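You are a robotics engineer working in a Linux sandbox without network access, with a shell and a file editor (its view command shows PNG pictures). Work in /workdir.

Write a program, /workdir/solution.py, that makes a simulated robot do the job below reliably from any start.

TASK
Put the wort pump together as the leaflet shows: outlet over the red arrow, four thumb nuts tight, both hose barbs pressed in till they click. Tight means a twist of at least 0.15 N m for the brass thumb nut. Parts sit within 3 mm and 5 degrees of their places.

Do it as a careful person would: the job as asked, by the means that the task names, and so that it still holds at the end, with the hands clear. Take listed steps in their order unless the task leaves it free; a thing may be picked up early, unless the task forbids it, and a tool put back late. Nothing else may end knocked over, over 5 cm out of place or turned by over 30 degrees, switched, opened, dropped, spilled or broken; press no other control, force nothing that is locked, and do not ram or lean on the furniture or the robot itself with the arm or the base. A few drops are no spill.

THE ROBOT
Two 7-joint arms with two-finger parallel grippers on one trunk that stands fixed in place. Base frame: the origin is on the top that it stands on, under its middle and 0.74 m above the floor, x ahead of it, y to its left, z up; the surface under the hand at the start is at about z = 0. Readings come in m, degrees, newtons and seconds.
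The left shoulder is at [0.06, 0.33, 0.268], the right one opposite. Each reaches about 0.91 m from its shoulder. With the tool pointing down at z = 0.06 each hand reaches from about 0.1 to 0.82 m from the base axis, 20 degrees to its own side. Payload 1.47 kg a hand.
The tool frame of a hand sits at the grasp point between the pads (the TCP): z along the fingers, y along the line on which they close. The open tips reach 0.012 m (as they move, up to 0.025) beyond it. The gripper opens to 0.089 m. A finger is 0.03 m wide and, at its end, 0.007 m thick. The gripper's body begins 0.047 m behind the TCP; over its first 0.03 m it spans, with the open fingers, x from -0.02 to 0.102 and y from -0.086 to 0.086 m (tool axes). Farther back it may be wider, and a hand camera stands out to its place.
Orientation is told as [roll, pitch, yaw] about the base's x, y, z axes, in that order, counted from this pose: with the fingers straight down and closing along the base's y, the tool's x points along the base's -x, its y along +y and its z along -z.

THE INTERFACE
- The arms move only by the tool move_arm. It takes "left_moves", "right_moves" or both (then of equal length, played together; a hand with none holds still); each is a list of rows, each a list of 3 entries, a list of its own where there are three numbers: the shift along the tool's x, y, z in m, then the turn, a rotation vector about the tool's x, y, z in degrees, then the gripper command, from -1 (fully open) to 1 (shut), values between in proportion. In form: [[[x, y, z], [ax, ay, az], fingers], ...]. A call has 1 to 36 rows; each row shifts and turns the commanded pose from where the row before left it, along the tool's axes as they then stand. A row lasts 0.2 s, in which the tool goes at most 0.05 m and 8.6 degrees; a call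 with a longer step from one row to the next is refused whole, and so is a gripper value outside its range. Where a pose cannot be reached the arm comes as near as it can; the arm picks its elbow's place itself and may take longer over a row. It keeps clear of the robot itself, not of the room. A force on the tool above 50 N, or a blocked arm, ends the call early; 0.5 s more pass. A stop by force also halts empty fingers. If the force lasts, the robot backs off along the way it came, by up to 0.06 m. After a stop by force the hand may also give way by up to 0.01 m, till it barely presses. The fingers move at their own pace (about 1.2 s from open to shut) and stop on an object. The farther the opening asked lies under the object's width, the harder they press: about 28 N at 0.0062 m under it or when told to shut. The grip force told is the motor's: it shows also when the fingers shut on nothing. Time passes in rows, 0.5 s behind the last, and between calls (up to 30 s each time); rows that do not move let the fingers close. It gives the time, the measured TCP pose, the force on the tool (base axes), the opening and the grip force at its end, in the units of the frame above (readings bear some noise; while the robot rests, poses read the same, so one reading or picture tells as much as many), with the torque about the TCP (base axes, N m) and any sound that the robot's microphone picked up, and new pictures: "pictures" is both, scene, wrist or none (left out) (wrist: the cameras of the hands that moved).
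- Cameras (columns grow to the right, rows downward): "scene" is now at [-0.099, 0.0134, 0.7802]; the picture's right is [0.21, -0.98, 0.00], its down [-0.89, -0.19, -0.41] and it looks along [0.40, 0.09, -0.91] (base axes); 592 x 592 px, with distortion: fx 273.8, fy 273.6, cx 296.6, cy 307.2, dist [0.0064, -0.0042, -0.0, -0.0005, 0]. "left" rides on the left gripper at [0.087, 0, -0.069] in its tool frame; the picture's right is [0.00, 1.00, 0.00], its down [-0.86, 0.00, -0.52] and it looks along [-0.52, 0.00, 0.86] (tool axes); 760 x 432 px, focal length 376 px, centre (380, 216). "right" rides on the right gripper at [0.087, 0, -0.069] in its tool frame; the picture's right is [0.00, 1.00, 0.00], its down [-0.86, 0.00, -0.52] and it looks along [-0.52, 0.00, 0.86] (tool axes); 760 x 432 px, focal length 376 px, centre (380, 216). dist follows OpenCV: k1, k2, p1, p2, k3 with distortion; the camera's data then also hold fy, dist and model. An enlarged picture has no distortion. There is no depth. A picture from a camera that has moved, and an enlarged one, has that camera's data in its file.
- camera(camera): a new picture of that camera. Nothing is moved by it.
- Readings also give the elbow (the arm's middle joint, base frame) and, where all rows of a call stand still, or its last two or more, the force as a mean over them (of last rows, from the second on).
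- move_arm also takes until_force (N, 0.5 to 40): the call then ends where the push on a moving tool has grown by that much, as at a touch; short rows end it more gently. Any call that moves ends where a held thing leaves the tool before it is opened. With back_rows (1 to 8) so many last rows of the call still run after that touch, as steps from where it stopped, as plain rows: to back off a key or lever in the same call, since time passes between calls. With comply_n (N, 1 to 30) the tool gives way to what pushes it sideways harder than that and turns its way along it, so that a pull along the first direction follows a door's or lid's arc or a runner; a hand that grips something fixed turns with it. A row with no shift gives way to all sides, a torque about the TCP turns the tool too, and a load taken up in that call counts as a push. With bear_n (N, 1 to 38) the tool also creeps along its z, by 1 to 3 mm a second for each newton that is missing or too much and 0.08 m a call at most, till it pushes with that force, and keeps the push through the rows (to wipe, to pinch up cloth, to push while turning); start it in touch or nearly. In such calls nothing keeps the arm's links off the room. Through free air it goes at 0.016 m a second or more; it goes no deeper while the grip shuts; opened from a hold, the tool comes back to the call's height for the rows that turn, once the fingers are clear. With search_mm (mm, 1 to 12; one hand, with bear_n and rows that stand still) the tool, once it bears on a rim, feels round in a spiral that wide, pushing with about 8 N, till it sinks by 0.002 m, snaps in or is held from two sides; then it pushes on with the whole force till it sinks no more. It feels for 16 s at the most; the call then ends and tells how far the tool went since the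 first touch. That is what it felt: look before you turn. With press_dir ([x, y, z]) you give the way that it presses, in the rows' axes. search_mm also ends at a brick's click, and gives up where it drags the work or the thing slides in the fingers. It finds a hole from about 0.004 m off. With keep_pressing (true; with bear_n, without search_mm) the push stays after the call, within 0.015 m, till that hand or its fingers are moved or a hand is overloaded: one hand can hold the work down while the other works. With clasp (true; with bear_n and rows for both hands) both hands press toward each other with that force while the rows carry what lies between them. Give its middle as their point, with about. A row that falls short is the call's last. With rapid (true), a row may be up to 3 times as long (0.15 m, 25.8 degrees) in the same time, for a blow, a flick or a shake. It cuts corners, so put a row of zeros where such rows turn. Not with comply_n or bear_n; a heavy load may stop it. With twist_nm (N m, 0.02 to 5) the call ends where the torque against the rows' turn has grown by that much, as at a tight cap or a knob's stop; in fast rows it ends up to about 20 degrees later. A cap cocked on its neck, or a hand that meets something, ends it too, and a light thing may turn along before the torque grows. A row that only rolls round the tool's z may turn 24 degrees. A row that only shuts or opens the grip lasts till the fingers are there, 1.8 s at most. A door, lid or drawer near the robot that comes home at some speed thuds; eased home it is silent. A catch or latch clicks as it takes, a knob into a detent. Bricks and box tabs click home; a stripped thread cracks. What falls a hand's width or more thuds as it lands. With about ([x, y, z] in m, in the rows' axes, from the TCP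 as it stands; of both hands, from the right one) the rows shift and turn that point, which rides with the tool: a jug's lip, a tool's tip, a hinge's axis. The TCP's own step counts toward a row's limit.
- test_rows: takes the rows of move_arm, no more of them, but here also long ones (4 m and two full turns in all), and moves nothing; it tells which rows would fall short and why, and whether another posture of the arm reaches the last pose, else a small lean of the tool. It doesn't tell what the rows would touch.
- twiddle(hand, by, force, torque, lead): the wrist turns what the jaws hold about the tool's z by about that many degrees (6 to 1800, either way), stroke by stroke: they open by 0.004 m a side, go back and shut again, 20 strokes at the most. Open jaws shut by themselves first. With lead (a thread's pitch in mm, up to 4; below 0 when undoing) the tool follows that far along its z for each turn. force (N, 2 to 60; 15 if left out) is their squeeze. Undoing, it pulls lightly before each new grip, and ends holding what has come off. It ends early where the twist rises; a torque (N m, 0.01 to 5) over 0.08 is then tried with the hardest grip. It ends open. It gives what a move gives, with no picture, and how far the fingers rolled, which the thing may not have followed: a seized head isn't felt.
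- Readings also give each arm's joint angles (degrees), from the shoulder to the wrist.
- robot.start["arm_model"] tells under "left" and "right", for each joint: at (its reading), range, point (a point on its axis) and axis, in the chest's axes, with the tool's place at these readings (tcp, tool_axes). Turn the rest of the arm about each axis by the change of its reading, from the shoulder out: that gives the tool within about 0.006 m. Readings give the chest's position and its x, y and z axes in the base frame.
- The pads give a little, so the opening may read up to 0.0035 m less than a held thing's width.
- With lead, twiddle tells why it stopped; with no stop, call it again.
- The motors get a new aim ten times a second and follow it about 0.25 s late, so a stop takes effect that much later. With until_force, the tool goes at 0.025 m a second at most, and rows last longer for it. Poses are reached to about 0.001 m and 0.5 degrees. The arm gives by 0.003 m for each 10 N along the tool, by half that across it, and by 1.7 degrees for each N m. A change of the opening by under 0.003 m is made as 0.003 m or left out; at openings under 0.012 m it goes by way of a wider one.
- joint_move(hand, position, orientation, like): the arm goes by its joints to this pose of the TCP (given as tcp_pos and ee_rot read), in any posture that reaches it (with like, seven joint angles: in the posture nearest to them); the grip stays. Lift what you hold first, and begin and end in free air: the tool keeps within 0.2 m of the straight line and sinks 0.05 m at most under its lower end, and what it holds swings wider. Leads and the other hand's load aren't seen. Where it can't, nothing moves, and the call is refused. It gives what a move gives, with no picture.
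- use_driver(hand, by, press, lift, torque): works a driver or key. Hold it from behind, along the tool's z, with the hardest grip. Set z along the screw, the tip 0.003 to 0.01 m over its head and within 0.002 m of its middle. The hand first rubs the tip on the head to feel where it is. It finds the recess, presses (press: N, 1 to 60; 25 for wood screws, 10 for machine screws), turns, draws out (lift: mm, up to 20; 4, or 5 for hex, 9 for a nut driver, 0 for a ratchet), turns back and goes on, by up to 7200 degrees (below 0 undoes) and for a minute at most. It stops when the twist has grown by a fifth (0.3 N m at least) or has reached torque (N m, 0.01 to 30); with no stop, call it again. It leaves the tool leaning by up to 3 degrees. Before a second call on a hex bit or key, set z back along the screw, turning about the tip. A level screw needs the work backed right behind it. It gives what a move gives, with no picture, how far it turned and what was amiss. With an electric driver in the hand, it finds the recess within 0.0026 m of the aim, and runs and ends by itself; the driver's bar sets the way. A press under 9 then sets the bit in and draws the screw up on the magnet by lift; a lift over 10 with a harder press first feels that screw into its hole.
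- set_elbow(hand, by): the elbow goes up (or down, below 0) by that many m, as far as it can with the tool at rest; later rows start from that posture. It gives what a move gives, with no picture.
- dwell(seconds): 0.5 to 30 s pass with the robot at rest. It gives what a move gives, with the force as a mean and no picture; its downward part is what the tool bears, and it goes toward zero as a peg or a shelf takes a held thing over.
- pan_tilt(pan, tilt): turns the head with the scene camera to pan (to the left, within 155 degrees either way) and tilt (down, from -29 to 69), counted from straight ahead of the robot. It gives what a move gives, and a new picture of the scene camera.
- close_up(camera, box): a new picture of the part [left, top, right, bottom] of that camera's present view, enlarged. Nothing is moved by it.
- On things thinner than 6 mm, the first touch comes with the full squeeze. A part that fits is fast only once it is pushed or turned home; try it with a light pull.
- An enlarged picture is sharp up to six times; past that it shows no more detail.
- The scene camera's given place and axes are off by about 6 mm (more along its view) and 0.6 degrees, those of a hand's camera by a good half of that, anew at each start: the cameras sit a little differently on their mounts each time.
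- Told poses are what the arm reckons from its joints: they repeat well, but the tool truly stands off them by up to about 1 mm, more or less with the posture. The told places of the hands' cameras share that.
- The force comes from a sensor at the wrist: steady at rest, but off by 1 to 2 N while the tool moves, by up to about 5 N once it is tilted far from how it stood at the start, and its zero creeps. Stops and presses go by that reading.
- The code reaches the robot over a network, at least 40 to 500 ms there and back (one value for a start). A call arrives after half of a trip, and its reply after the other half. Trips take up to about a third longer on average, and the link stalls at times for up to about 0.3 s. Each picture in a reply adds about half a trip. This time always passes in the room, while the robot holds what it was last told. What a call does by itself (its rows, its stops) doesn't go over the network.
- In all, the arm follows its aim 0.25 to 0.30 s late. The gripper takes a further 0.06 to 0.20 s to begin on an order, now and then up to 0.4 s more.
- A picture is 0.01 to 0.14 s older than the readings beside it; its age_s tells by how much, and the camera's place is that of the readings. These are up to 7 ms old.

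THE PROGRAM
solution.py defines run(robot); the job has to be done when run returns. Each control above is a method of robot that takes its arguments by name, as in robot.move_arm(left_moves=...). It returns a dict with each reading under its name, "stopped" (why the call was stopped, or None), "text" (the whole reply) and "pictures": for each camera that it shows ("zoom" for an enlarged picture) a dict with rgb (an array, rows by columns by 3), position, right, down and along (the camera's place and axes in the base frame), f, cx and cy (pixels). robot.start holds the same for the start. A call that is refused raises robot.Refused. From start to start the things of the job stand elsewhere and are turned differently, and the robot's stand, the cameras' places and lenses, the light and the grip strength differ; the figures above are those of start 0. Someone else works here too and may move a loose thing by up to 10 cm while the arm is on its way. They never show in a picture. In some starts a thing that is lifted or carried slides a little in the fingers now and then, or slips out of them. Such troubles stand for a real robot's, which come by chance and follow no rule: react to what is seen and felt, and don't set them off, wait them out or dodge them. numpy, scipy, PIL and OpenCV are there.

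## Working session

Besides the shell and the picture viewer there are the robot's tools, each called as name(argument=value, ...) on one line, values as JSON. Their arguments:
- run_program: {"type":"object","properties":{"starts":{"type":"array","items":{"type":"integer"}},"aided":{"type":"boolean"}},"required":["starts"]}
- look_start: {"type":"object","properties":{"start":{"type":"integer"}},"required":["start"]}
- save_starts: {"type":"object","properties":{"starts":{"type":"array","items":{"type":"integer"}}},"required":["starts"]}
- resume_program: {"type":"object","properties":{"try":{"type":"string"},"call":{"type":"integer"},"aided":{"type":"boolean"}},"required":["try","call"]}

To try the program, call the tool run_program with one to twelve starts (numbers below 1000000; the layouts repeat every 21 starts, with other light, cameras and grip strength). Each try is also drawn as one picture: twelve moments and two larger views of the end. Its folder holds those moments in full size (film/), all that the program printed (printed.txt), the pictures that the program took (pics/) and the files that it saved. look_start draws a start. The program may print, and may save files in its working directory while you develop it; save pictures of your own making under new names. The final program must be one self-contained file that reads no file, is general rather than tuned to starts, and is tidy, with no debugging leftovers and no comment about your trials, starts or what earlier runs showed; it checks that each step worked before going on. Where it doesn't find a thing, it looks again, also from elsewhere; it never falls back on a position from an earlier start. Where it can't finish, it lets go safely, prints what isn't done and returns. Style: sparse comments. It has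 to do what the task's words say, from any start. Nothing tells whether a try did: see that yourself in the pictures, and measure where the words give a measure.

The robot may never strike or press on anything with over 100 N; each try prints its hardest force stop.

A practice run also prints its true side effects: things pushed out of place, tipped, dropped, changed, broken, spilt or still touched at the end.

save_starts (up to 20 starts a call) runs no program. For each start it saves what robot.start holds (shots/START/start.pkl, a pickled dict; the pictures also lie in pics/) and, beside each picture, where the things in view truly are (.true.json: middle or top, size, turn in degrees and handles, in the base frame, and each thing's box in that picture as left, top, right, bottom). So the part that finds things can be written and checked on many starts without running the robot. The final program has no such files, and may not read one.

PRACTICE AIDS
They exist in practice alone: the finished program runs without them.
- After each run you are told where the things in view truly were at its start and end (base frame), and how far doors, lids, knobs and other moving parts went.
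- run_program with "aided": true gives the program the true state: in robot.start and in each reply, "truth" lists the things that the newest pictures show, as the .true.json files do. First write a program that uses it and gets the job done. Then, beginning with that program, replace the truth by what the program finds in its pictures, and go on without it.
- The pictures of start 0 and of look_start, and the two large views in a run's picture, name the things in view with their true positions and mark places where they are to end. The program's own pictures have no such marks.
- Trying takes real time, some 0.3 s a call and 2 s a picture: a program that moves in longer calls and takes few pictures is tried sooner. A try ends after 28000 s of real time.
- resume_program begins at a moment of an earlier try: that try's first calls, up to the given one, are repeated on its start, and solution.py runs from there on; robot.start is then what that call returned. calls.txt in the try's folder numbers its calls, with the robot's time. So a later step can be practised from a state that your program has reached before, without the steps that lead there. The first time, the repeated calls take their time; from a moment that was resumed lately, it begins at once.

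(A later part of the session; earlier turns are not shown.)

```bash
cd /workdir; cat src/10_kin.py src/20_shapes.py src/30_space.py
```

```text
import copy
from dataclasses import dataclass

import cv2
import numpy as np
from scipy.optimize import least_squares
from scipy.sparse.csgraph import dijkstra
from scipy.spatial.transform import Rotation

HANDS = ("left", "right")
UP = np.array([0.0, 0.0, 1.0])
FINGERS_DOWN = np.diag([-1.0, 1.0, -1.0])
CAMERA_AT = np.array([0.087, 0.0, -0.069])
CAMERA_LOOK = np.array([-0.5183, 0.0, 0.8552])
FULL_OPEN = 0.089


# ---------------------------------------------------------------- geometry

def unit(v):
    v = np.asarray(v, float)
    return v / np.maximum(np.linalg.norm(v, axis=-1, keepdims=True), 1e-12)


def wrap(degrees, period=360.0):
    return (degrees + period / 2) % period - period / 2


def turn(axis, degrees):
    return Rotation.from_rotvec(np.radians(degrees) * unit(axis)).as_matrix()


def yawed(degrees):
    c, s = np.cos(np.radians(degrees)), np.sin(np.radians(degrees))
    return np.array([[c, -s, 0], [s, c, 0], [0, 0, 1.0]])


def heading(v):
    return float(np.degrees(np.arctan2(v[1], v[0])))


def frame(R=np.eye(3), p=(0, 0, 0)):
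    T = np.eye(4)
    T[:3, :3], T[:3, 3] = R, p
    return T


def shifted(T, by):
    return frame(T[:3, :3], T[:3, 3] + by)


def apply(T, points):
    return np.asarray(points, float) @ T[:3, :3].T + T[:3, 3]


def inverse(T):
    return frame(T[:3, :3].T, -T[:3, :3].T @ T[:3, 3])


def angle_between(A, B):
    return float(np.degrees(np.arccos(np.clip((np.trace(A[:3, :3].T @ B[:3, :3]) - 1) / 2, -1, 1))))


def tool_axes(yaw, lean=0.0):
    """Fingers down; a positive lean lifts the camera's side of the hand."""
    return yawed(yaw) @ FINGERS_DOWN @ turn((0, 1, 0), lean)


def tip_reach(width):
    """How far the finger tips stand out beyond the TCP at this opening."""
    return float(np.sqrt(0.055 ** 2 - (width / 2 - 0.0085) ** 2) - 0.0295)


# ---------------------------------------------------------------- kinematics

class Arm:
    """Batched forward and inverse kinematics from the robot's own arm model."""

    def __init__(self, model, chest):
        self.at = np.array(model["at"], float)
        self.low, self.high = np.array(model["range"], float).T
        self.points = np.array(model["point"], float) + chest
        self.axes = unit(model["axis"])
        u, _, vt = np.linalg.svd(np.array(model["tool_axes"], float).T)
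        self.tool = frame(u @ vt, np.array(model["tcp"]) + chest)
        self.base = self.points[0] * [1, 1, 0]
        self.sense = np.sign(self.axes[0, 2])
        self.cross = np.array([np.cross(np.eye(3), a) for a in self.axes])

    def forward(self, q):
        """Joint points, joint axes and tool frames for joint angles of shape (n, 7)."""
        delta = np.radians(np.atleast_2d(q) - self.at)
        n = len(delta)
        R, t = np.tile(np.eye(3), (n, 1, 1)), np.zeros((n, 3))
        points, axes = np.empty((n, 7, 3)), np.empty((n, 7, 3))
        for i, K in enumerate(self.cross):
            points[:, i], axes[:, i] = R @ self.points[i] + t, R @ self.axes[i]
            a = delta[:, i, None, None]
            R = R @ (np.eye(3) + np.sin(a) * K + (1 - np.cos(a)) * (K @ K))
            t = points[:, i] - R @ self.points[i]
        T = np.tile(np.eye(4), (n, 1, 1))
        T[:, :3, :3], T[:, :3, 3] = R @ self.tool[:3, :3], R @ self.tool[:3, 3] + t
        return points, axes, T

    def solve(self, goals, q, locked=None, rounds=25):
        """Joint angles near q for each goal frame, and which of them reach it."""
        q = np.array(q, float)
        live = np.arange(len(q))
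        reached = np.zeros(len(q), bool)
        for _ in range(rounds):
            points, axes, T = self.forward(q[live])
            spin = Rotation.from_matrix(goals[live, :3, :3] @ T[:, :3, :3].transpose(0, 2, 1)).as_rotvec()
            error = np.hstack([goals[live, :3, 3] - T[:, :3, 3], 0.3 * spin])
            size = np.linalg.norm(error, axis=1)
            J = np.concatenate([np.cross(axes, T[:, None, :3, 3] - points), 0.3 * axes], 2)
            if locked is not None:
                J[:, locked] = 0
            damping = (1e-5 + 0.05 * size ** 2)[:, None, None] * np.eye(6)
            step = np.degrees(J @ np.linalg.solve(J.transpose(0, 2, 1) @ J + damping, error[..., None]))[..., 0]
            step *= np.minimum(1, 25 / (np.abs(step).max(1, keepdims=True) + 1e-9))
            q[live] = np.clip(q[live] + step, self.low + 1, self.high - 1)
            reached[live] = size < 3e-4
            live = live[size >= 3e-4]
            if not len(live):
                break
        return q, reached

    def postures(self, goals, swivels):
        """Elbow-up solutions for each goal and each swivel of the upper arm: (goal index, angles)."""
        index = np.repeat(np.arange(len(goals)), len(swivels))
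        goals = np.asarray(goals)[index]
        wrist = goals[:, :3, 3] - 0.247 * goals[:, :3, 2] - self.base
        reach = np.hypot(wrist[:, 0], wrist[:, 1])
        q = np.zeros((len(goals), 7))
        q[:, 2] = np.tile(swivels, len(goals) // len(swivels))
        q[:, 0] = self.sense * np.degrees(np.arctan2(wrist[:, 1], wrist[:, 0])) - 0.8 * q[:, 2]
        q[:, 1] = np.interp(reach, (0.2, 0.45, 0.7), (-35, 5, 55))
        q[:, 3] = np.interp(reach, (0.2, 0.45, 0.7), (160, 125, 55))
        q[:, 5] = 180 - q[:, 3] - q[:, 1]
        q = np.clip(q, self.low + 1, self.high - 1)
        _, axes, T = self.forward(q)
        sine = (np.cross(T[:, :3, 1], goals[:, :3, 1]) * axes[:, 6]).sum(1)
        q[:, 6] = np.degrees(np.arctan2(sine, (T[:, :3, 1] * goals[:, :3, 1]).sum(1)))
        q, reached = self.solve(goals, q, locked=2)
        return index[reached], q[reached]


# ---------------------------------------------------------------- shapes

class Solid:
    """A box or a cylinder, given by a frame and half sizes, with or without a bore along its z."""

    def __init__(self, T, half, cylinder=False, margin=0.0, bore=0.0):
        self.T, self.half, self.cylinder, self.margin, self.bore = T, np.asarray(half, float), cylinder, margin, bore

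    def at(self, T, margin=0.0):
        return Solid(T @ self.T, self.half, self.cylinder, self.margin + margin, self.bore)

    def local(self, points):
        return (points - self.T[:3, 3]) @ self.T[:3, :3]

    def distance(self, points):
        p = self.local(points)
        x, y, z = p[..., 0], p[..., 1], np.abs(p[..., 2]) - self.half[2]
        if self.cylinder:
            x = np.hypot(x, y) - self.half[0]
            y = np.minimum(x, 0)
        else:
            x, y = np.abs(x) - self.half[0], np.abs(y) - self.half[1]
        outside = np.sqrt(np.maximum(x, 0) ** 2 + np.maximum(y, 0) ** 2 + np.maximum(z, 0) ** 2)
        distance = outside + np.minimum(np.maximum(np.maximum(x, y), z), 0)
        if self.bore:
            distance = np.maximum(distance, self.bore - np.hypot(p[..., 0], p[..., 1]))
        return distance - self.margin

    def hides(self, eye, points):
        """Which of the points this solid hides from the eye."""
        half = self.half + self.margin - np.minimum(0.0002, 0.4 * self.half)
        start = self.local(eye)
        ray = self.local(points) - start + 1e-12
        near, far = (-half - start) / ray, (half - start) / ray
        enter, leave = np.minimum(near, far), np.maximum(near, far)
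        if self.cylinder:
            a, b = (ray[:, :2] ** 2).sum(1), ray[:, :2] @ start[:2]
            square = b * b - a * (start[:2] @ start[:2] - half[0] ** 2)
            root = np.sqrt(np.maximum(square, 0))
            enter[:, 0], leave[:, 0] = (-b - root) / a, (-b + root) / a
        enter, leave = np.maximum(enter.max(1), 0), np.minimum(leave.min(1), 1)
        if not self.bore:
            return enter < leave
        widest = np.maximum(*(np.linalg.norm(start[:2] + t[:, None] * ray[:, :2], axis=1) for t in (enter, leave)))
        return (enter < leave) & (widest > self.bore + 0.0002)

    def corners(self):
        a = np.radians(np.arange(45, 405, 22.5 if self.cylinder else 90))
        ring = np.c_[np.cos(a), np.sin(a), np.ones_like(a)] * (1 if self.cylinder else (2 ** 0.5, 2 ** 0.5, 1))
        return apply(self.T, np.vstack([ring, ring * (1, 1, -1)]) * self.half)


class Balls:
    def __init__(self, centres, radii):
        self.centres, self.radii = centres, radii

    def hides(self, eye, points):
        rays, offsets = points - eye, self.centres - eye
        t = np.clip(rays @ offsets.T / (rays ** 2).sum(1, keepdims=True), 0, 1)
        misses = np.linalg.norm(t[..., None] * rays[:, None] - offsets, axis=2)
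        return ((misses < self.radii) & (t > 0)).any(1)


def box(low, high, margin=0.0, bore=0.0):
    low, high = np.array(low, float), np.array(high, float)
    return Solid(frame(p=(low + high) / 2), (high - low) / 2, False, margin, bore)


def post(radius, bottom, top, x=0.0, y=0.0, margin=0.0, bore=0.0):
    return Solid(frame(p=(x, y, (bottom + top) / 2)), (radius, radius, (top - bottom) / 2), True, margin, bore)


class Shape:
    """A part's solids and the edges that show in a picture. Sizes are given in mm."""

    def __init__(self, height, radius, symmetry=0):
        self.height, self.radius, self.symmetry = height / 1000, radius / 1000, symmetry
        self.middle = UP * self.height / 2
        self.solids, self.cones = [], []
        self.points, self.tangents = np.zeros((0, 3)), np.zeros((0, 3))
        self.spacing = float(np.clip(radius / 9, 1.2, 5))

    def _add(self, points, tangents):
        self.points = np.vstack([self.points, np.array(points) / 1000])
        self.tangents = np.vstack([self.tangents, tangents])
        return self

    def rings(self, *circles, x=0, y=0):
        for r, z in circles:
            a = np.linspace(0, 2 * np.pi, max(14, int(2 * np.pi * r / self.spacing)), endpoint=False)
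            self._add(np.c_[x + r * np.cos(a), y + r * np.sin(a), z + 0 * a], np.c_[-np.sin(a), np.cos(a), 0 * a])
        return self

    def lathe(self, *profile, x=0, y=0, bore=0, edges=True):
        for (r0, z0), (r1, z1) in zip(profile, profile[1:]):
            if z1 > z0:
                self.solids.append(post(*np.array([min(r0, r1), z0, z1, x, y]) / 1000, bore=bore / 1000))
            if edges and z1 > z0 + 2:
                self.cones.append((x, y, r0, z0, r1, z1))
        return self.rings(*profile, x=x, y=y) if edges else self

    def slab(self, x0, x1, y0, y1, z0, z1, bore=0, edges=True):
        self.solids.append(box(np.array([x0, y0, z0]) / 1000, np.array([x1, y1, z1]) / 1000, bore=bore / 1000))
        corners = np.array([(x0, y0), (x1, y0), (x1, y1), (x0, y1), (x0, y0)], float)
        for z in (z0, z1) if edges else ():
            for a, b in zip(corners, corners[1:]):
                t = np.linspace(0.04, 0.96, int(np.linalg.norm(b - a) / self.spacing))[:, None]
                self._add(np.c_[a + t * (b - a), z + 0 * t], np.tile([*unit(b - a), 0], (len(t), 1)))
        return self

    def bolt_holes(self, *circles):
        for x, y in STUDS_MM:
            self.rings(*circles, x=x, y=y)
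        return self

    def edges(self, eye):
        """Points and tangents of the edges that an eye sees, all in the part's frame."""
        points, tangents = [self.points], [self.tangents]
        for x, y, r0, z0, r1, z1 in self.cones:
            towards = eye[:2] * 1000 - (x, y)
            spread = np.arccos(min(1, r0 / max(np.linalg.norm(towards), 1e-6)))
            t = np.linspace(0.1, 0.9, max(2, int((z1 - z0) / self.spacing)))[:, None]
            for a in np.arctan2(towards[1], towards[0]) + np.array([spread, -spread]):
                p, q = (np.array([x + r * np.cos(a), y + r * np.sin(a), z]) for r, z in ((r0, z0), (r1, z1)))
                points.append((p + t * (q - p)) / 1000)
                tangents.append(np.tile(unit(q - p), (len(t), 1)))
        points, tangents = np.vstack(points), np.vstack(tangents)
        seen = ~hidden(self.solids, eye, points) & (np.abs((unit(points - eye) * tangents).sum(1)) < 0.93)
        return points[seen], tangents[seen]


def hidden(solids, eye, points):
    result = np.zeros(len(points), bool)
    for solid in solids:
        result |= solid.hides(eye, points)
    return result


STUDS_MM = ((34, 34), (-34, -34), (34, -34), (-34, 34))


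def build_shapes():
    motor = (Shape(131, 60, 360).slab(-75, 75, -60, 60, 0, 8).lathe((37, 8), (37, 78), bore=18.8, edges=False)
             .slab(-44, 44, -44, 44, 78, 88, bore=18.8).rings((18.8, 88)))
    for x, y in STUDS_MM:
        motor.lathe((3, 88), (3, 130), (2, 131), x=x, y=y)
    barb = Shape(45, 14).lathe((5.3, 0), (6.45, 1.1), (6.45, 12), (10, 12), (11, 13), (11, 23), (10, 24), (6.5, 24),
                               (5, 31), (6.5, 31), (5, 38), (6.5, 38), (4.9, 45))
    return {
        "motor": motor,
        "board": Shape(28, 110, 360).slab(-100, 100, -85, 85, 0, 28)
        .rings((7.5, 28), x=-70, y=55).rings((7.5, 28), y=55),
        "housing": Shape(50, 40, 360).lathe((18, 0), (18, 22), bore=14.5, edges=False)
        .slab(-44, 44, -44, 44, 22, 28, bore=14.5).bolt_holes((3.7, 28))
        .lathe((29, 28), (29, 40), (24.6, 40), (24.6, 46), bore=21.5).rings((21.5, 46))
        .slab(29, 52, -6.5, 6.5, 26, 39, edges=False).lathe((11, 24), (11, 49.7), x=62).rings((6.9, 49.8), x=62),
        "shaft": Shape(48, 9).lathe((3.4, 0), (4, 0.6), (4, 47.4), (3.4, 48)),
        "washer": Shape(5, 11).lathe((10.5, 0), (11, 0.5), (11, 4.5), (10.5, 5))
        .rings((5.1, 5), (5.1, 0)),
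        "impeller": Shape(23, 20).lathe((13, 0), (13, 13), (20, 13), (20, 15), (8, 15), (8, 23))
        .rings((4.6, 22.8), (4.6, 0.2)),
        "seal": Shape(6, 29).lathe((29, 0.4), (29, 5.6), bore=25).rings((25.2, 5.7)),
        "sleeve": Shape(18, 9).lathe((6.4, 0), (7, 0.6), (7, 17.4), (6.4, 18)).rings((4, 18), (4, 0)),
        "cover": Shape(28, 40, 90).slab(-44, 44, -44, 44, 0, 8).bolt_holes((3.7, 8))
        .lathe((12, 8), (12, 27.6)).rings((6.9, 27.7)),
        "nut": Shape(16, 11).lathe((8, 0), (8, 4), (10.3, 4), (11.2, 4.9), (11.2, 15.2), (10.3, 16))
        .rings((3.8, 16), (3.8, 0)),
        "red barb": barb,
        "blue barb": barb,
    }


SHAPES = build_shapes()


class Part:
    def __init__(self, kind, T):
        self.kind, self.T, self.shape = kind, T, SHAPES[kind]
        self.score = 0.0
        self.seat = None

    @property
    def middle(self):
        return apply(self.T, self.shape.middle)

    @property
    def upright(self):
        return self.T[2, 2] > 0.9

    def solids(self, margin=0.0):
        return [solid.at(self.T, margin) for solid in self.shape.solids]


class Stack:
    """The motor with the parts on it, as one shape."""

    middle, radius = SHAPES["motor"].middle, SHAPES["motor"].radius

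    def __init__(self, fitted):
        self.members = [(SHAPES["motor"], np.eye(4))] + [(part.shape, part.seat) for part in fitted]

    def edges(self, eye):
        solids = [[s.at(seat) for s in shape.solids] for shape, seat in self.members]
        points, tangents = [], []
        for i, (shape, seat) in enumerate(self.members):
            p, t = shape.edges(apply(inverse(seat), eye))
            p, t = apply(seat, p), t @ seat[:3, :3].T
            seen = ~hidden([s for group in solids[:i] + solids[i + 1:] for s in group], eye, p)
            points.append(p[seen])
            tangents.append(t[seen])
        return np.vstack(points), np.vstack(tangents)


# ---------------------------------------------------------------- free space

BENCH = (0.85, 1.2)
LEAFLET_WIDTH, LEAFLET_SLANT, LEAFLET_LEAN = 0.42, 0.30, 25.0
TABLE = box((-3, -3, -1), (3, 3, 0))
CLUTTER = box((-3, -3, -1), (3, 3, 0.025))
CAMERA_MAST = [post(0.056, 0, 0.07, margin=0.004), box((-0.1, -0.03, 0.07), (0.07, 0.03, 0.112), 0.003),
               post(0.038, 0.07, 0.125, x=-0.092, margin=0.003),
               Solid(frame(turn((0, 1, 0), -13), (-0.085, 0, 0.45)), (0.034, 0.018, 0.37), margin=0.004),
               box((-0.2, -0.08, 0.72), (-0.05, 0.08, 0.9))]


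def hand_balls(width, shut_to=None):
    """Balls (x, y, z, radius) in the tool frame that fill the gripper and its camera."""
    h, tip = width / 2, tip_reach(shut_to or width)
    balls = [(0, 0, -0.14, 0.046), (0.093, 0, -0.086, 0.028), (0.06, 0, -0.105, 0.018)]
    for s in (1, -1):
        balls += [(x, s * (h + 0.0035), tip - z, 0.004)
                  for x in (-0.011, -0.004, 0.004, 0.011) for z in (0.004, 0.012)]
        balls += [(x, s * (h + 0.008), tip - z, 0.009) for x in (-0.008, 0.008) for z in (0.026, 0.039)]
        balls += [(x, s * (h + 0.011), tip - 0.055, 0.013) for x in (-0.006, 0.006)]
        balls += [(0, s * (0.045 + 0.65 * h), -0.06, 0.016), (0, s * 0.026, -0.076, 0.034),
                  (0, s * 0.018, -0.11, 0.041)]
    return np.array(balls)


def finger_solids(tool, width):
    h, tip = width / 2, tip_reach(width)
    solids = []
    for s in (1, -1):
        for thick, z0, z1 in ((0.008, tip - 0.02, tip), (0.019, tip - 0.07, tip - 0.016)):
            y0, y1 = sorted((s * (h + 0.001), s * (h + thick)))
            solids.append(box((-0.015, y0, z0), (0.015, y1, z1), 0.0008).at(tool))
    return solids


def placed_balls(tools, balls):
    tools = np.asarray(tools)
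    return np.einsum("nij,mj->nmi", tools[:, :3, :3], balls[:, :3]) + tools[:, None, :3, 3]


def link_balls(arm, q):
    """Centres (n, m, 3) and radii of balls along the links, the column and upper arm first; and the tool frames."""
    points, axes, tools = arm.forward(q)
    shoulder, upper, elbow, wrist, flange = (points[:, i] for i in (0, 2, 3, 4, 6))
    fore = wrist + axes[:, 4] * ((elbow - wrist) * axes[:, 4]).sum(1, keepdims=True)
    knuckle = flange - 0.097 * tools[:, :3, 2]
    bulge = 0.07 * arm.sense * axes[:, 1]
    balls = [(shoulder * (1, 1, k), r) for k, r in ((0.0, 0.064), (0.25, 0.054), (0.5, 0.054), (0.75, 0.054))]
    balls += [(shoulder, 0.058), (shoulder + bulge, 0.062)]
    balls += [(shoulder + (upper - shoulder) * k + bulge * b, 0.056) for k, b in ((0.3, 0.95), (0.5, 0.25), (0.75, 0))]
    balls += [(elbow + s * 0.045 * axes[:, 3], 0.056) for s in (1, -1)]
    balls += [(fore + (wrist - fore) * k, 0.05) for k in (0.05, 0.25, 0.45, 0.65, 0.83)]
    balls += [(wrist + s * 0.025 * axes[:, 5], 0.048) for s in (1, -1)]
    balls += [(knuckle, 0.048), ((knuckle + flange) / 2, 0.042)]
    return np.stack([b[0] for b in balls], 1), np.array([b[1] for b in balls]), tools


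def gap_to_solids(centres, radii, solids):
    """Least gap between each row of balls and any of the solids."""
    gap = np.full(len(centres), 0.2)
    flat = centres.reshape(-1, 3)
    floor = (centres[..., 2] - radii).min(0)
    for solid in solids:
        top = solid.T[2, 3] + np.abs(solid.T[2, :3]) @ solid.half + solid.margin
        near = floor < top + 0.06
        if len(flat) and near.any():
            gap = np.minimum(gap, (solid.distance(centres[:, near]) - radii[near]).min(1))
    return gap


def gap_between(centres, radii, others, other_radii):
    square = ((centres ** 2).sum(-1)[:, :, None] + (others ** 2).sum(-1)[:, None, :]
              - 2 * centres @ others.transpose(0, 2, 1))
    return (np.sqrt(np.maximum(square, 0)) - radii[:, None] - other_radii).min((1, 2))


def arm_balls(arm, q, balls):
    links, radii, tools = link_balls(arm, q)
    return np.hstack([links, placed_balls(tools, balls)]), np.r_[radii, balls[:, 3]]


def arm_gaps(arm, q, balls, solids, other):
    """For each posture, the least gap of the links and of the hand to the solids, the other arm and itself."""
    links, radii, tools = link_balls(arm, q)
    hand = placed_balls(tools, balls)
    link_gap = np.minimum(gap_to_solids(links[:, 4:], radii[4:], solids),
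                          gap_between(links[:, 4:], radii[4:], *other))
    link_gap = np.minimum(link_gap, gap_between(links[:, -4:], radii[-4:], links[:, :7], radii[:7]) + 0.012)
    hand_gap = np.minimum(gap_to_solids(hand, balls[:, 3], solids), gap_between(hand, balls[:, 3], *other))
    return link_gap, np.minimum(hand_gap, gap_between(hand, balls[:, 3], links[:, :9], radii[:9]))


def find_route(arm, start, goal, gaps, wanted=0.025):
    """Postures that lead from start to goal by straight joint moves with room to spare, or None."""
    ends = np.array([start, goal], float)
    end_gaps = gaps(ends)

    def passable(a, b):
        q = np.linspace(a, b, max(3, int(np.abs(b - a).max() / 3) + 2))
        away = np.abs(q[:, None] - ends).max(2)
        need = np.minimum(wanted, (np.minimum(end_gaps, wanted) - 0.004 + 0.0007 * away).min(1))
        return bool((gaps(q) >= need).all())

    if passable(*ends):
        return [ends[1]]
    rng = np.random.default_rng(1)
    tools = arm.forward(ends)[2]
    offsets = np.c_[rng.normal(0, 0.06, (40, 2)), rng.uniform(0.02, 0.25, 40)]
    goals = np.array([shifted(tools[i % 2], d) for i, d in enumerate(offsets)])
    near, reached = arm.solve(goals, ends[np.arange(40) % 2])
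    free = ends[0] + rng.uniform(-0.2, 1.2, (260, 7)) * (ends[1] - ends[0])
    free[:, 0] += rng.normal(0, 25, 260)
    free[:, 1], free[:, 3] = rng.uniform(-60, 15, 260), rng.uniform(85, 150, 260)
    free[:, 4] *= 0.5
    free[:, 5] = 180 - free[:, 1] - free[:, 3]
    nodes = np.clip(np.vstack([near[reached], free]), arm.low + 3, arm.high - 3)
    nodes = np.vstack([ends, nodes[gaps(nodes) > min(wanted, end_gaps.min() + 0.01)][:140]])
    length = np.linalg.norm((nodes[:, None] - nodes) * (1, 1, 0.6, 1, 0.5, 0.5, 0.3), axis=2) + 25
    checked = set()
    for _ in range(400):
        total, before = dijkstra(length, indices=0, return_predecessors=True)
        if not np.isfinite(total[1]):
            break
        path = [1]
        while path[0]:
            path.insert(0, before[path[0]])
        for a, b in zip(path, path[1:]):
            if (a, b) not in checked and not passable(nodes[a], nodes[b]):
                length[a, b] = length[b, a] = np.inf
                break
            checked.add((a, b))
        else:
            return list(nodes[path[1:]])
    return None
```

```bash
cd /workdir; cat src/40_vision.py src/45_detect.py
```

```text
# ---------------------------------------------------------------- pictures

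BENCH_GREEN = np.array([-0.21, -0.22], np.float32)


class View:
    """A picture with its camera, and the things that are known to stand in its way."""

    def __init__(self, picture, mount=np.eye(4), blockers=()):
        self.blockers = list(blockers)
        self.rgb = np.ascontiguousarray(picture["rgb"][..., :3])
        u, _, vt = np.linalg.svd(np.stack([picture[k] for k in ("right", "down", "along")], 1))
        self.T = frame(u @ vt, picture["position"]) @ mount
        self.eye = self.T[:3, 3]
        self.f = float(picture["f"])
        self.centre = np.array([picture["cx"], picture["cy"]], float) - 0.5
        self.size = np.array(self.rgb.shape[1::-1])
        self.smooth = cv2.GaussianBlur(np.log(self.rgb.astype(np.float32) + 25), (0, 0), 0.9)
        self.grain = float(np.median(np.linalg.norm(np.diff(self.smooth[::4], axis=1), axis=2)))
        self.fields = {}

    def behind(self, solids):
        """The same view with more things in the way."""
        view = copy.copy(self)
        view.blockers = self.blockers + list(solids)
        return view

    def project(self, points):
        q = (np.asarray(points) - self.eye) @ self.T[:3, :3]
        return self.centre + self.f * q[..., :2] / np.maximum(q[..., 2:], 1e-3)

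    def hit(self, pixels, z):
        """Where the rays through these pixels meet the level plane at height z."""
        q = (np.asarray(pixels, float) - self.centre) / self.f
        rays = np.concatenate([q, np.ones_like(q[..., :1])], -1) @ self.T[:3, :3].T
        return self.eye + rays * (z - self.eye[2]) / np.minimum(rays[..., 2:], -1e-3)

    def contains(self, pixels, border=3):
        return ((pixels >= border) & (pixels < self.size - 1 - border)).all(-1)

    def scale(self, point):
        """Pixels per metre at this point."""
        return self.f / max((point - self.eye) @ self.T[:3, 2], 0.02)

    def shows(self, points, border=3):
        return self.contains(self.project(points), border) & ~hidden(self.blockers, self.eye, points)

    def outline(self, shape, T):
        """A shape's edge points that show, their pixels and normals, and what share of its edges they are."""
        points, tangents = shape.edges(apply(inverse(T), self.eye))
        shown = self.shows(apply(T, points))
        points, tangents = points[shown], tangents[shown]
        pixels = self.project(apply(T, points))
        along = unit(self.project(apply(T, points + 1e-4 * tangents)) - pixels)
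        return points, pixels, along[:, ::-1] * (1, -1), float(shown.mean())

    def nearest_edges(self, pixels, normals, radius):
        """The likeliest edge along each normal, with a weight from 0 to 1."""
        t = np.arange(-radius - 1, radius + 1.01, 0.5)
        grid = (pixels[:, None] + t[:, None] * normals[:, None]).astype(np.float32)
        strip = cv2.remap(self.smooth, grid[..., 0], grid[..., 1], cv2.INTER_CUBIC, borderMode=cv2.BORDER_REPLICATE)
        slope = np.linalg.norm(strip[:, 2:] - strip[:, :-2], axis=2)
        before, middle, after, t = slope[:, :-2], slope[:, 1:-1], slope[:, 2:], t[2:-2]
        peaks = (middle >= before) & (middle >= after)
        best = np.arange(len(pixels)), np.argmax(peaks * np.sqrt(middle) * np.exp(-(t / radius) ** 2), 1)
        a, b, c = before[best], middle[best], after[best]
        offset = t[best[1]] + 0.25 * np.clip((a - c) / (a - 2 * b + c - 1e-9), -2, 2)
        weight = np.clip((b - 1.5 * self.grain - 0.008) / 0.05, 0, 1) * peaks[best] * self.contains(pixels)
        return pixels + offset[:, None] * normals, weight

    def field(self, step):
        """Edge strength times the doubled edge angle, as complex numbers, at one pixel for each step."""
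        if step not in self.fields:
            small = cv2.resize(self.smooth, None, fx=1 / step, fy=1 / step, interpolation=cv2.INTER_AREA)
            gradient = cv2.Sobel(small, -1, 1, 0, scale=1 / 8) + 1j * cv2.Sobel(small, -1, 0, 1, scale=1 / 8)
            doubled = (gradient ** 2).sum(2)
            doubled /= np.abs(doubled) + (0.035 + 1.5 * self.grain) ** 2
            self.fields[step] = doubled.astype(np.complex64)
        return self.fields[step]


def align(view, shape, T, reach, plane=UP):
    """Slide the shape by up to reach within a plane to where its edges match best: (match, frame)."""
    middle = apply(T, shape.middle)
    scale = view.scale(middle)
    step = int(np.clip(round(scale * max(shape.radius / 40, 0.0005)), 1, 8))
    _, pixels, normals, shown = view.outline(shape, T)
    if len(pixels) < 15 or shown < 0.25:
        return 0.0, T
    r = int(reach * scale / step) + 1
    field = np.pad(view.field(step), r + 1)
    cells = np.round((pixels + 0.5) / step - 0.5).astype(int) + 1
    total = np.zeros((2 * r + 1, 2 * r + 1), np.complex64)
    for (u, v), n in zip(cells, ((normals @ (1, -1j)) ** 2).astype(np.complex64)):
        total += n * field[v:v + 2 * r + 1, u:u + 2 * r + 1]
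    v, u = np.unravel_index(np.argmax(total.real), total.shape)
    ray = view.T[:3, :3] @ [*(view.project(middle) + step * np.array([u - r, v - r]) - view.centre) / view.f, 1]
    moved = view.eye + ray * ((middle - view.eye) @ plane) / (ray @ plane)
    return float(total.real[v, u] / len(cells) * np.sqrt(shown)), shifted(T, moved - middle)


def adjust(shape, views, place, spread, radii, start=0):
    """Parameters x, of the given spread, for which the frames place(x) lay the shape on the views' edges.

    Also gives the share of the shape's edges that were found."""
    spread = np.asarray(spread, float)
    free = np.flatnonzero(spread)
    x, share = np.zeros(len(spread)) + start, 0.0
    slack = max(1.1, 0.00033 * views[0].scale(place(x)[0][:3, 3]))
    for radius in np.maximum(radii, 1.8 * slack):
        matches = []
        for view, T in zip(views, place(x)):
            points, pixels, normals, _ = view.outline(shape, T)
            if len(points) < 12:
                return x, 0.0
            matches.append((points, normals, *view.nearest_edges(pixels, normals, radius)))
        weight = np.concatenate([m[3] for m in matches])

        def misses(y):
            return np.concatenate([((view.project(apply(T, points)) - hits) * normals).sum(1)
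                                   for view, T, (points, normals, hits, _) in zip(views, place(y), matches)])

        miss = misses(x)
        J = np.stack([(misses(x + 0.01 * spread * (np.arange(len(x)) == i)) - miss) * 100 for i in free], 1)
        step = np.zeros(len(free))
        for softness in (2, 1.4, 1, 1):
            w = weight / (1 + ((miss + J @ step) / (softness * max(0.6, radius / 4))) ** 2) / 4
            step = np.linalg.solve(J.T @ (w[:, None] * J) + np.eye(len(free)),
                                   -J.T @ (w * miss) - x[free] / spread[free])
        x[free] += step * spread[free]
        share = float(np.mean(weight * (np.abs(miss + J @ step) < slack)))
    return x, share


def nudged(T, x, axes=np.eye(3), pivot=(0, 0, 0)):
    """The frame shifted by x[:3] and turned by x[3:] degrees about its pivot, both along the given axes."""
    R = Rotation.from_rotvec(np.radians(axes @ x[3:6])).as_matrix()
    about = apply(T, pivot)
    return frame(R @ T[:3, :3], about + R @ (T[:3, 3] - about) + axes @ x[:3])


def fit(view, shape, T, spread, axes=np.eye(3), reach=0.0015):
    """Refine a frame on one view: (share of edges found, frame)."""
    pivot = shape.middle
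    first = max(3.0, reach * view.scale(T[:3, 3]))
    radii = [first, first] + [max(2.5, first / k) for k in (1.6, 2.5, 4)] + [2]
    x, share = adjust(shape, [view], lambda y: [nudged(T, y, axes, pivot)], spread, radii)
    return share, nudged(T, x, axes, pivot)


def chroma(rgb):
    """Red and blue against green, as logarithms, with the camera's colour cast taken out by the bench's green."""
    logs = np.log(cv2.GaussianBlur(rgb.astype(np.float32), (0, 0), 1.0) + 6)
    colour = logs[..., ::2] - logs[..., 1:2]
    sample, bench = colour[::4, ::4].reshape(-1, 2), BENCH_GREEN
    for window in (0.15, 0.1, 0.07):
        near = sample[np.linalg.norm(sample - bench, axis=1) < window]
        if len(near) > 200:
            bench = np.median(near, 0)
    return colour - bench + BENCH_GREEN


def greenness(rgb):
    colour = chroma(rgb)
    return (colour.sum(2) < 0.6 * BENCH_GREEN.sum()) & (colour.max(2) < -0.06)


def from_above(views, cell=0.005, extent=1.2):
    """Table points on a grid, and for each whether a view shows green there (1), something else (0) or nothing."""
    ticks = np.arange(-extent, extent, cell)
    grid = np.stack([*np.meshgrid(ticks, ticks, indexing="ij"), np.zeros((len(ticks),) * 2)], -1)
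    green = np.full(grid.shape[:2], np.nan)
    for view in views:
        pixels = view.project(grid)
        inside = view.contains(pixels)
        u, v = np.round(pixels[inside]).astype(int).T
        green[inside] = np.fmax(green[inside], greenness(view.rgb)[v, u])
    return grid, green


def find_bench(view):
    """The bench's frame: origin in the middle of its edge at the wall, x toward the wall."""
    grid, green = from_above([view])
    mask = cv2.morphologyEx((green == 1).astype(np.uint8), cv2.MORPH_OPEN, np.ones((4, 4), np.uint8))
    _, labels, stats, centres = cv2.connectedComponentsWithStats(mask)
    main = 1 + np.argmax(stats[1:, 4])
    keep = [i for i in range(1, len(stats))
            if stats[i, 4] > 40 and np.linalg.norm(centres[i] - centres[main]) < 150]
    points = grid[np.isin(labels, keep)][::3]
    best = None
    for yaw in np.arange(-90, 90, 0.5):
        local = points @ yawed(yaw)
        low, high = np.percentile(local[:, :2], (0.1, 99.9), axis=0)
        cost = np.maximum(high - low - BENCH, 0).sum() * 3 + (high - low).sum()
        if best is None or cost < best[0]:
            best = cost, frame(yawed(yaw), yawed(yaw) @ (high[0], (low[1] + high[1]) / 2, 0))
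    return best[1]


def find_leaflet(view, bench):
    """The leaflet's frame: origin in the middle of its foot, z up along its face, x into it."""
    green = cv2.GaussianBlur(greenness(view.rgb).astype(np.float32), (0, 0), 0.8)
    half, lean = LEAFLET_WIDTH / 2, turn((0, 1, 0), LEAFLET_LEAN)
    along, up = np.linspace(-half, half, 40), np.linspace(0.01, 0.14, 10)
    rim = np.vstack([np.c_[0 * along, along, 0 * along], np.c_[0 * up, 0 * up + half, up],
                     np.c_[0 * up, 0 * up - half, up]])
    outward = np.repeat([(0, 0, -1), (0, 1, 0), (0, -1, 0)], (40, 10, 10), 0) * 0.007
    offsets = np.stack(np.meshgrid(np.arange(-0.36, -0.1, 0.005), np.arange(-0.4, 0.4, 0.005), [0.0]), -1)
    offsets = apply(bench, offsets.reshape(-1, 3))
    best = None
    for yaw in np.arange(-16, 17, 2):
        R = bench[:3, :3] @ yawed(yaw) @ lean
        score = 0
        for sign in (1, -1):
            pixels = view.project(offsets[:, None] + (rim + sign * outward) @ R.T).astype(np.float32)
            score = score + sign * cv2.remap(green, pixels[..., 0], pixels[..., 1], cv2.INTER_LINEAR).sum(1)
        if best is None or score.max() > best[0]:
            best = score.max(), frame(R, offsets[np.argmax(score)])
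    return best[1]


# ---------------------------------------------------------------- finding parts

ON_SIDE, UPSIDE_DOWN = turn((0, 1, 0), 90), turn((0, 1, 0), 180)
BOARD_TOP = 0.028

# kind: colour, least share of that colour, least edge match, height in the parts board, radius on which it lies
LOOKS = {
    "motor": ("blue", 0.1, 0.28, None, None),
    "board": ("wood", 0.5, 0.3, None, None),
    "housing": ("dark", 0.4, 0.35, None, None),
    "cover": ("white", 0.4, 0.42, None, None),
    "impeller": ("orange", 0.45, 0.35, None, None),
    "seal": ("red", 0.12, 0.45, 0.036, None),
    "red barb": ("red", 0.6, 0.2, None, 0.011),
    "blue barb": ("blue", 0.6, 0.2, None, 0.011),
    "nut": ("yellow", 0.25, 0.5, None, 0.0112),
    "washer": ("green", 0.35, 0.55, 0.036, None),
    "sleeve": ("white", 0.3, 0.5, None, 0.007),
    "shaft": ("white", 0.12, 0.25, 0.004, 0.004),
}


def colour_masks(view):
    """For each colour, masks of the pixels that have it, the strictest first."""
    red, blue = np.moveaxis(chroma(view.rgb), 2, 0)
    green = greenness(view.rgb)
    light = view.smooth[..., 1] - np.median(view.smooth[..., 1][green] if green.any() else view.smooth[..., 1])
    plain = (np.abs(red) < 0.13) & (np.abs(blue) < 0.22) & ~green
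    yellow = (red > -0.14) & (red + blue < -0.42) & (blue < -0.45)
    glare = (view.rgb[..., :2].min(2) > 215) & (blue < red - 0.02)
    depth = cv2.GaussianBlur(red + blue, (0, 0), 1.2)
    window = 2 * int(np.clip(0.008 * view.scale(view.hit(view.size / 2, 0)), 3, 60)) + 1
    usual = cv2.medianBlur(np.clip(128 + 128 * depth[::4, ::4], 0, 255).astype(np.uint8), window) / 128 - 1
    return {
        "blue": [(blue - red > 0.4) & (blue > 0.12)],
        "red": [(red > 0.45) & (red + blue > 0.25)],
        "orange": [(red > r) & (blue < b) & (red + blue < 0.15) for r, b in ((0.25, -0.42), (0.12, -0.22))],
        "yellow": [yellow, yellow | glare | (red > -0.05) & (red + blue < -0.25)],
        "wood": [(red > 0.06) & (red < 0.4) & (blue < -0.12) & (blue > -0.6)],
        "green": [green & (depth < cv2.resize(usual, tuple(view.size)) - 0.08)],
        "white": [plain & (light > -0.45), plain & (light > 0.1)],
        "dark": [~green & (np.abs(red) < 0.25) & (np.abs(blue) < 0.25) & (light < -0.3)],
    }


def silhouette(view, solids):
    mask = np.zeros(view.rgb.shape[:2], np.uint8)
    for solid in solids:
        cv2.fillConvexPoly(mask, cv2.convexHull(np.round(view.project(solid.corners())).astype(np.int32)), 1)
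    return mask > 0


def resting_poses(kind, on_board, fallen):
    """How a part may rest: (axes, height of its origin, range of yaws that look different)."""
    shape, (stowed, side) = SHAPES[kind], LOOKS[kind][3:]
    floor = BOARD_TOP if on_board else 0.0
    upright = (np.eye(3), floor, min(shape.symmetry, 180 if kind in ("motor", "board") else 360))
    lying = [(ON_SIDE, floor + side, 180 if kind in ("sleeve", "shaft") else 360)] if side else []
    if stowed:
        poses = [(np.eye(3), stowed, 0)] if on_board else []
        return poses + (lying or [upright]) if fallen else poses
    if on_board and not fallen:
        return []
    if "barb" in kind:
        return lying + [upright] * fallen
    if fallen and kind in ("nut", "impeller", "cover"):
        lying.append((UPSIDE_DOWN, floor + shape.height, shape.symmetry))
    return [upright] + lying * fallen


def yaw_spread(shape, T):
    """The spread of a fit in which a part stays on what it rests on."""
    turns = shape.symmetry or abs(T[2, 2]) < 0.9
    return 0.003, 0.003, 0, 0, 0, 4.0 if turns else 0


def match_at(view, kind, mask, pixel, poses):
    """The part, in one of the poses, that best matches the edges and the mask near this pixel; or None."""
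    shape, trials, best = SHAPES[kind], [], None
    least_share, least_match = LOOKS[kind][1:3]
    for R, z, yaws in poses:
        middle = R @ shape.middle
        at = view.hit(pixel, z + (0.01 if kind == "motor" else middle[2])) * (1, 1, 0) + UP * (z + middle[2])
        for yaw in np.arange(0, max(yaws, 1), 6 if shape.radius > 0.03 else 12):
            T = frame(yawed(yaw) @ R, at - yawed(yaw) @ middle)
            trials.append(align(view, shape, T, 0.9 * max(shape.radius, shape.height / 2)))
    for match, T in sorted(trials, key=lambda trial: -trial[0])[:5]:
        if match < 0.5 * least_match:
            break
        part = Part(kind, fit(view, shape, T, yaw_spread(shape, T), reach=0.05 * shape.radius + 0.001)[1])
        match, shown = align(view, shape, part.T, 0)[0], view.outline(shape, part.T)[3]
        inside = silhouette(view, part.solids())
        around = grown(inside, 0.25 * shape.radius * view.scale(part.middle) + 2) & ~grown(inside, 1)
        if match < least_match or not inside.any() or not around.any():
            continue
        share, spill = mask[inside].mean(), mask[around].mean()
        part.score = match * min(1.0, (share - spill) / (1.5 * least_share))
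        if share > max(least_share * shown, 1.7 * spill) and (best is None or part.score > best.score):
            best = part
    return best


def on_bench(bench, point):
    x, y, _ = apply(inverse(bench), point)
    return -BENCH[0] - 0.01 < x < 0.01 and abs(y) < BENCH[1] / 2 + 0.01


def grown(mask, pixels):
    return cv2.dilate(mask.astype(np.uint8), np.ones((2 * int(pixels) + 1,) * 2, np.uint8)) > 0


def blobs_of(view, mask, radius):
    """The middles of the patches in a mask that could be a part of this radius."""
    mask = cv2.morphologyEx(mask.astype(np.uint8), cv2.MORPH_CLOSE, np.ones((3, 3), np.uint8))
    _, _, stats, centres = cv2.connectedComponentsWithStats(mask)
    return [centres[i] for i in 1 + np.argsort(-stats[1:, 4])[:60]
            if 0.15 < stats[i, 4] / (view.scale(view.hit(centres[i], 0.02)) * radius) ** 2 < 16]


def detect(view, kinds, bench, known=(), fallen=False):
    """The parts of these kinds that show in a view, the best matches first."""
    masks, candidates, found = colour_masks(view), [], []
    board = next((p for p in known if p.kind == "board"), None)
    taken = silhouette(view, [s for p in known if p is not board for s in p.solids()])
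    free = ~grown(taken, 0.003 * view.scale(view.hit(view.size / 2, 0)))
    view = view.behind(s for p in known for s in p.solids())
    for kind, mask in [(k, m & free) for k in kinds for m in masks[LOOKS[k][0]]]:
        for pixel in blobs_of(view, mask, SHAPES[kind].radius):
            spot = view.hit(pixel, 0.035)
            done = any(p.kind == kind and inside[tuple(pixel[::-1].astype(int))] for p, inside in candidates)
            if done or not on_bench(bench, spot) or not view.shows(spot[None])[0]:
                continue
            on_board = board is not None and board.solids()[0].distance(spot * (1, 1, 0)) < 0.001
            part = match_at(view, kind, mask, pixel, resting_poses(kind, on_board, fallen))
            if part:
                candidates.append((part, silhouette(view, part.solids())))
    for part, inside in sorted(candidates, key=lambda candidate: -candidate[0].score):
        if not any((inside & other).sum() > 0.5 * min(inside.sum(), other.sum()) for _, other in found):
            found.append((part, inside))
    return [part for part, _ in found]
```

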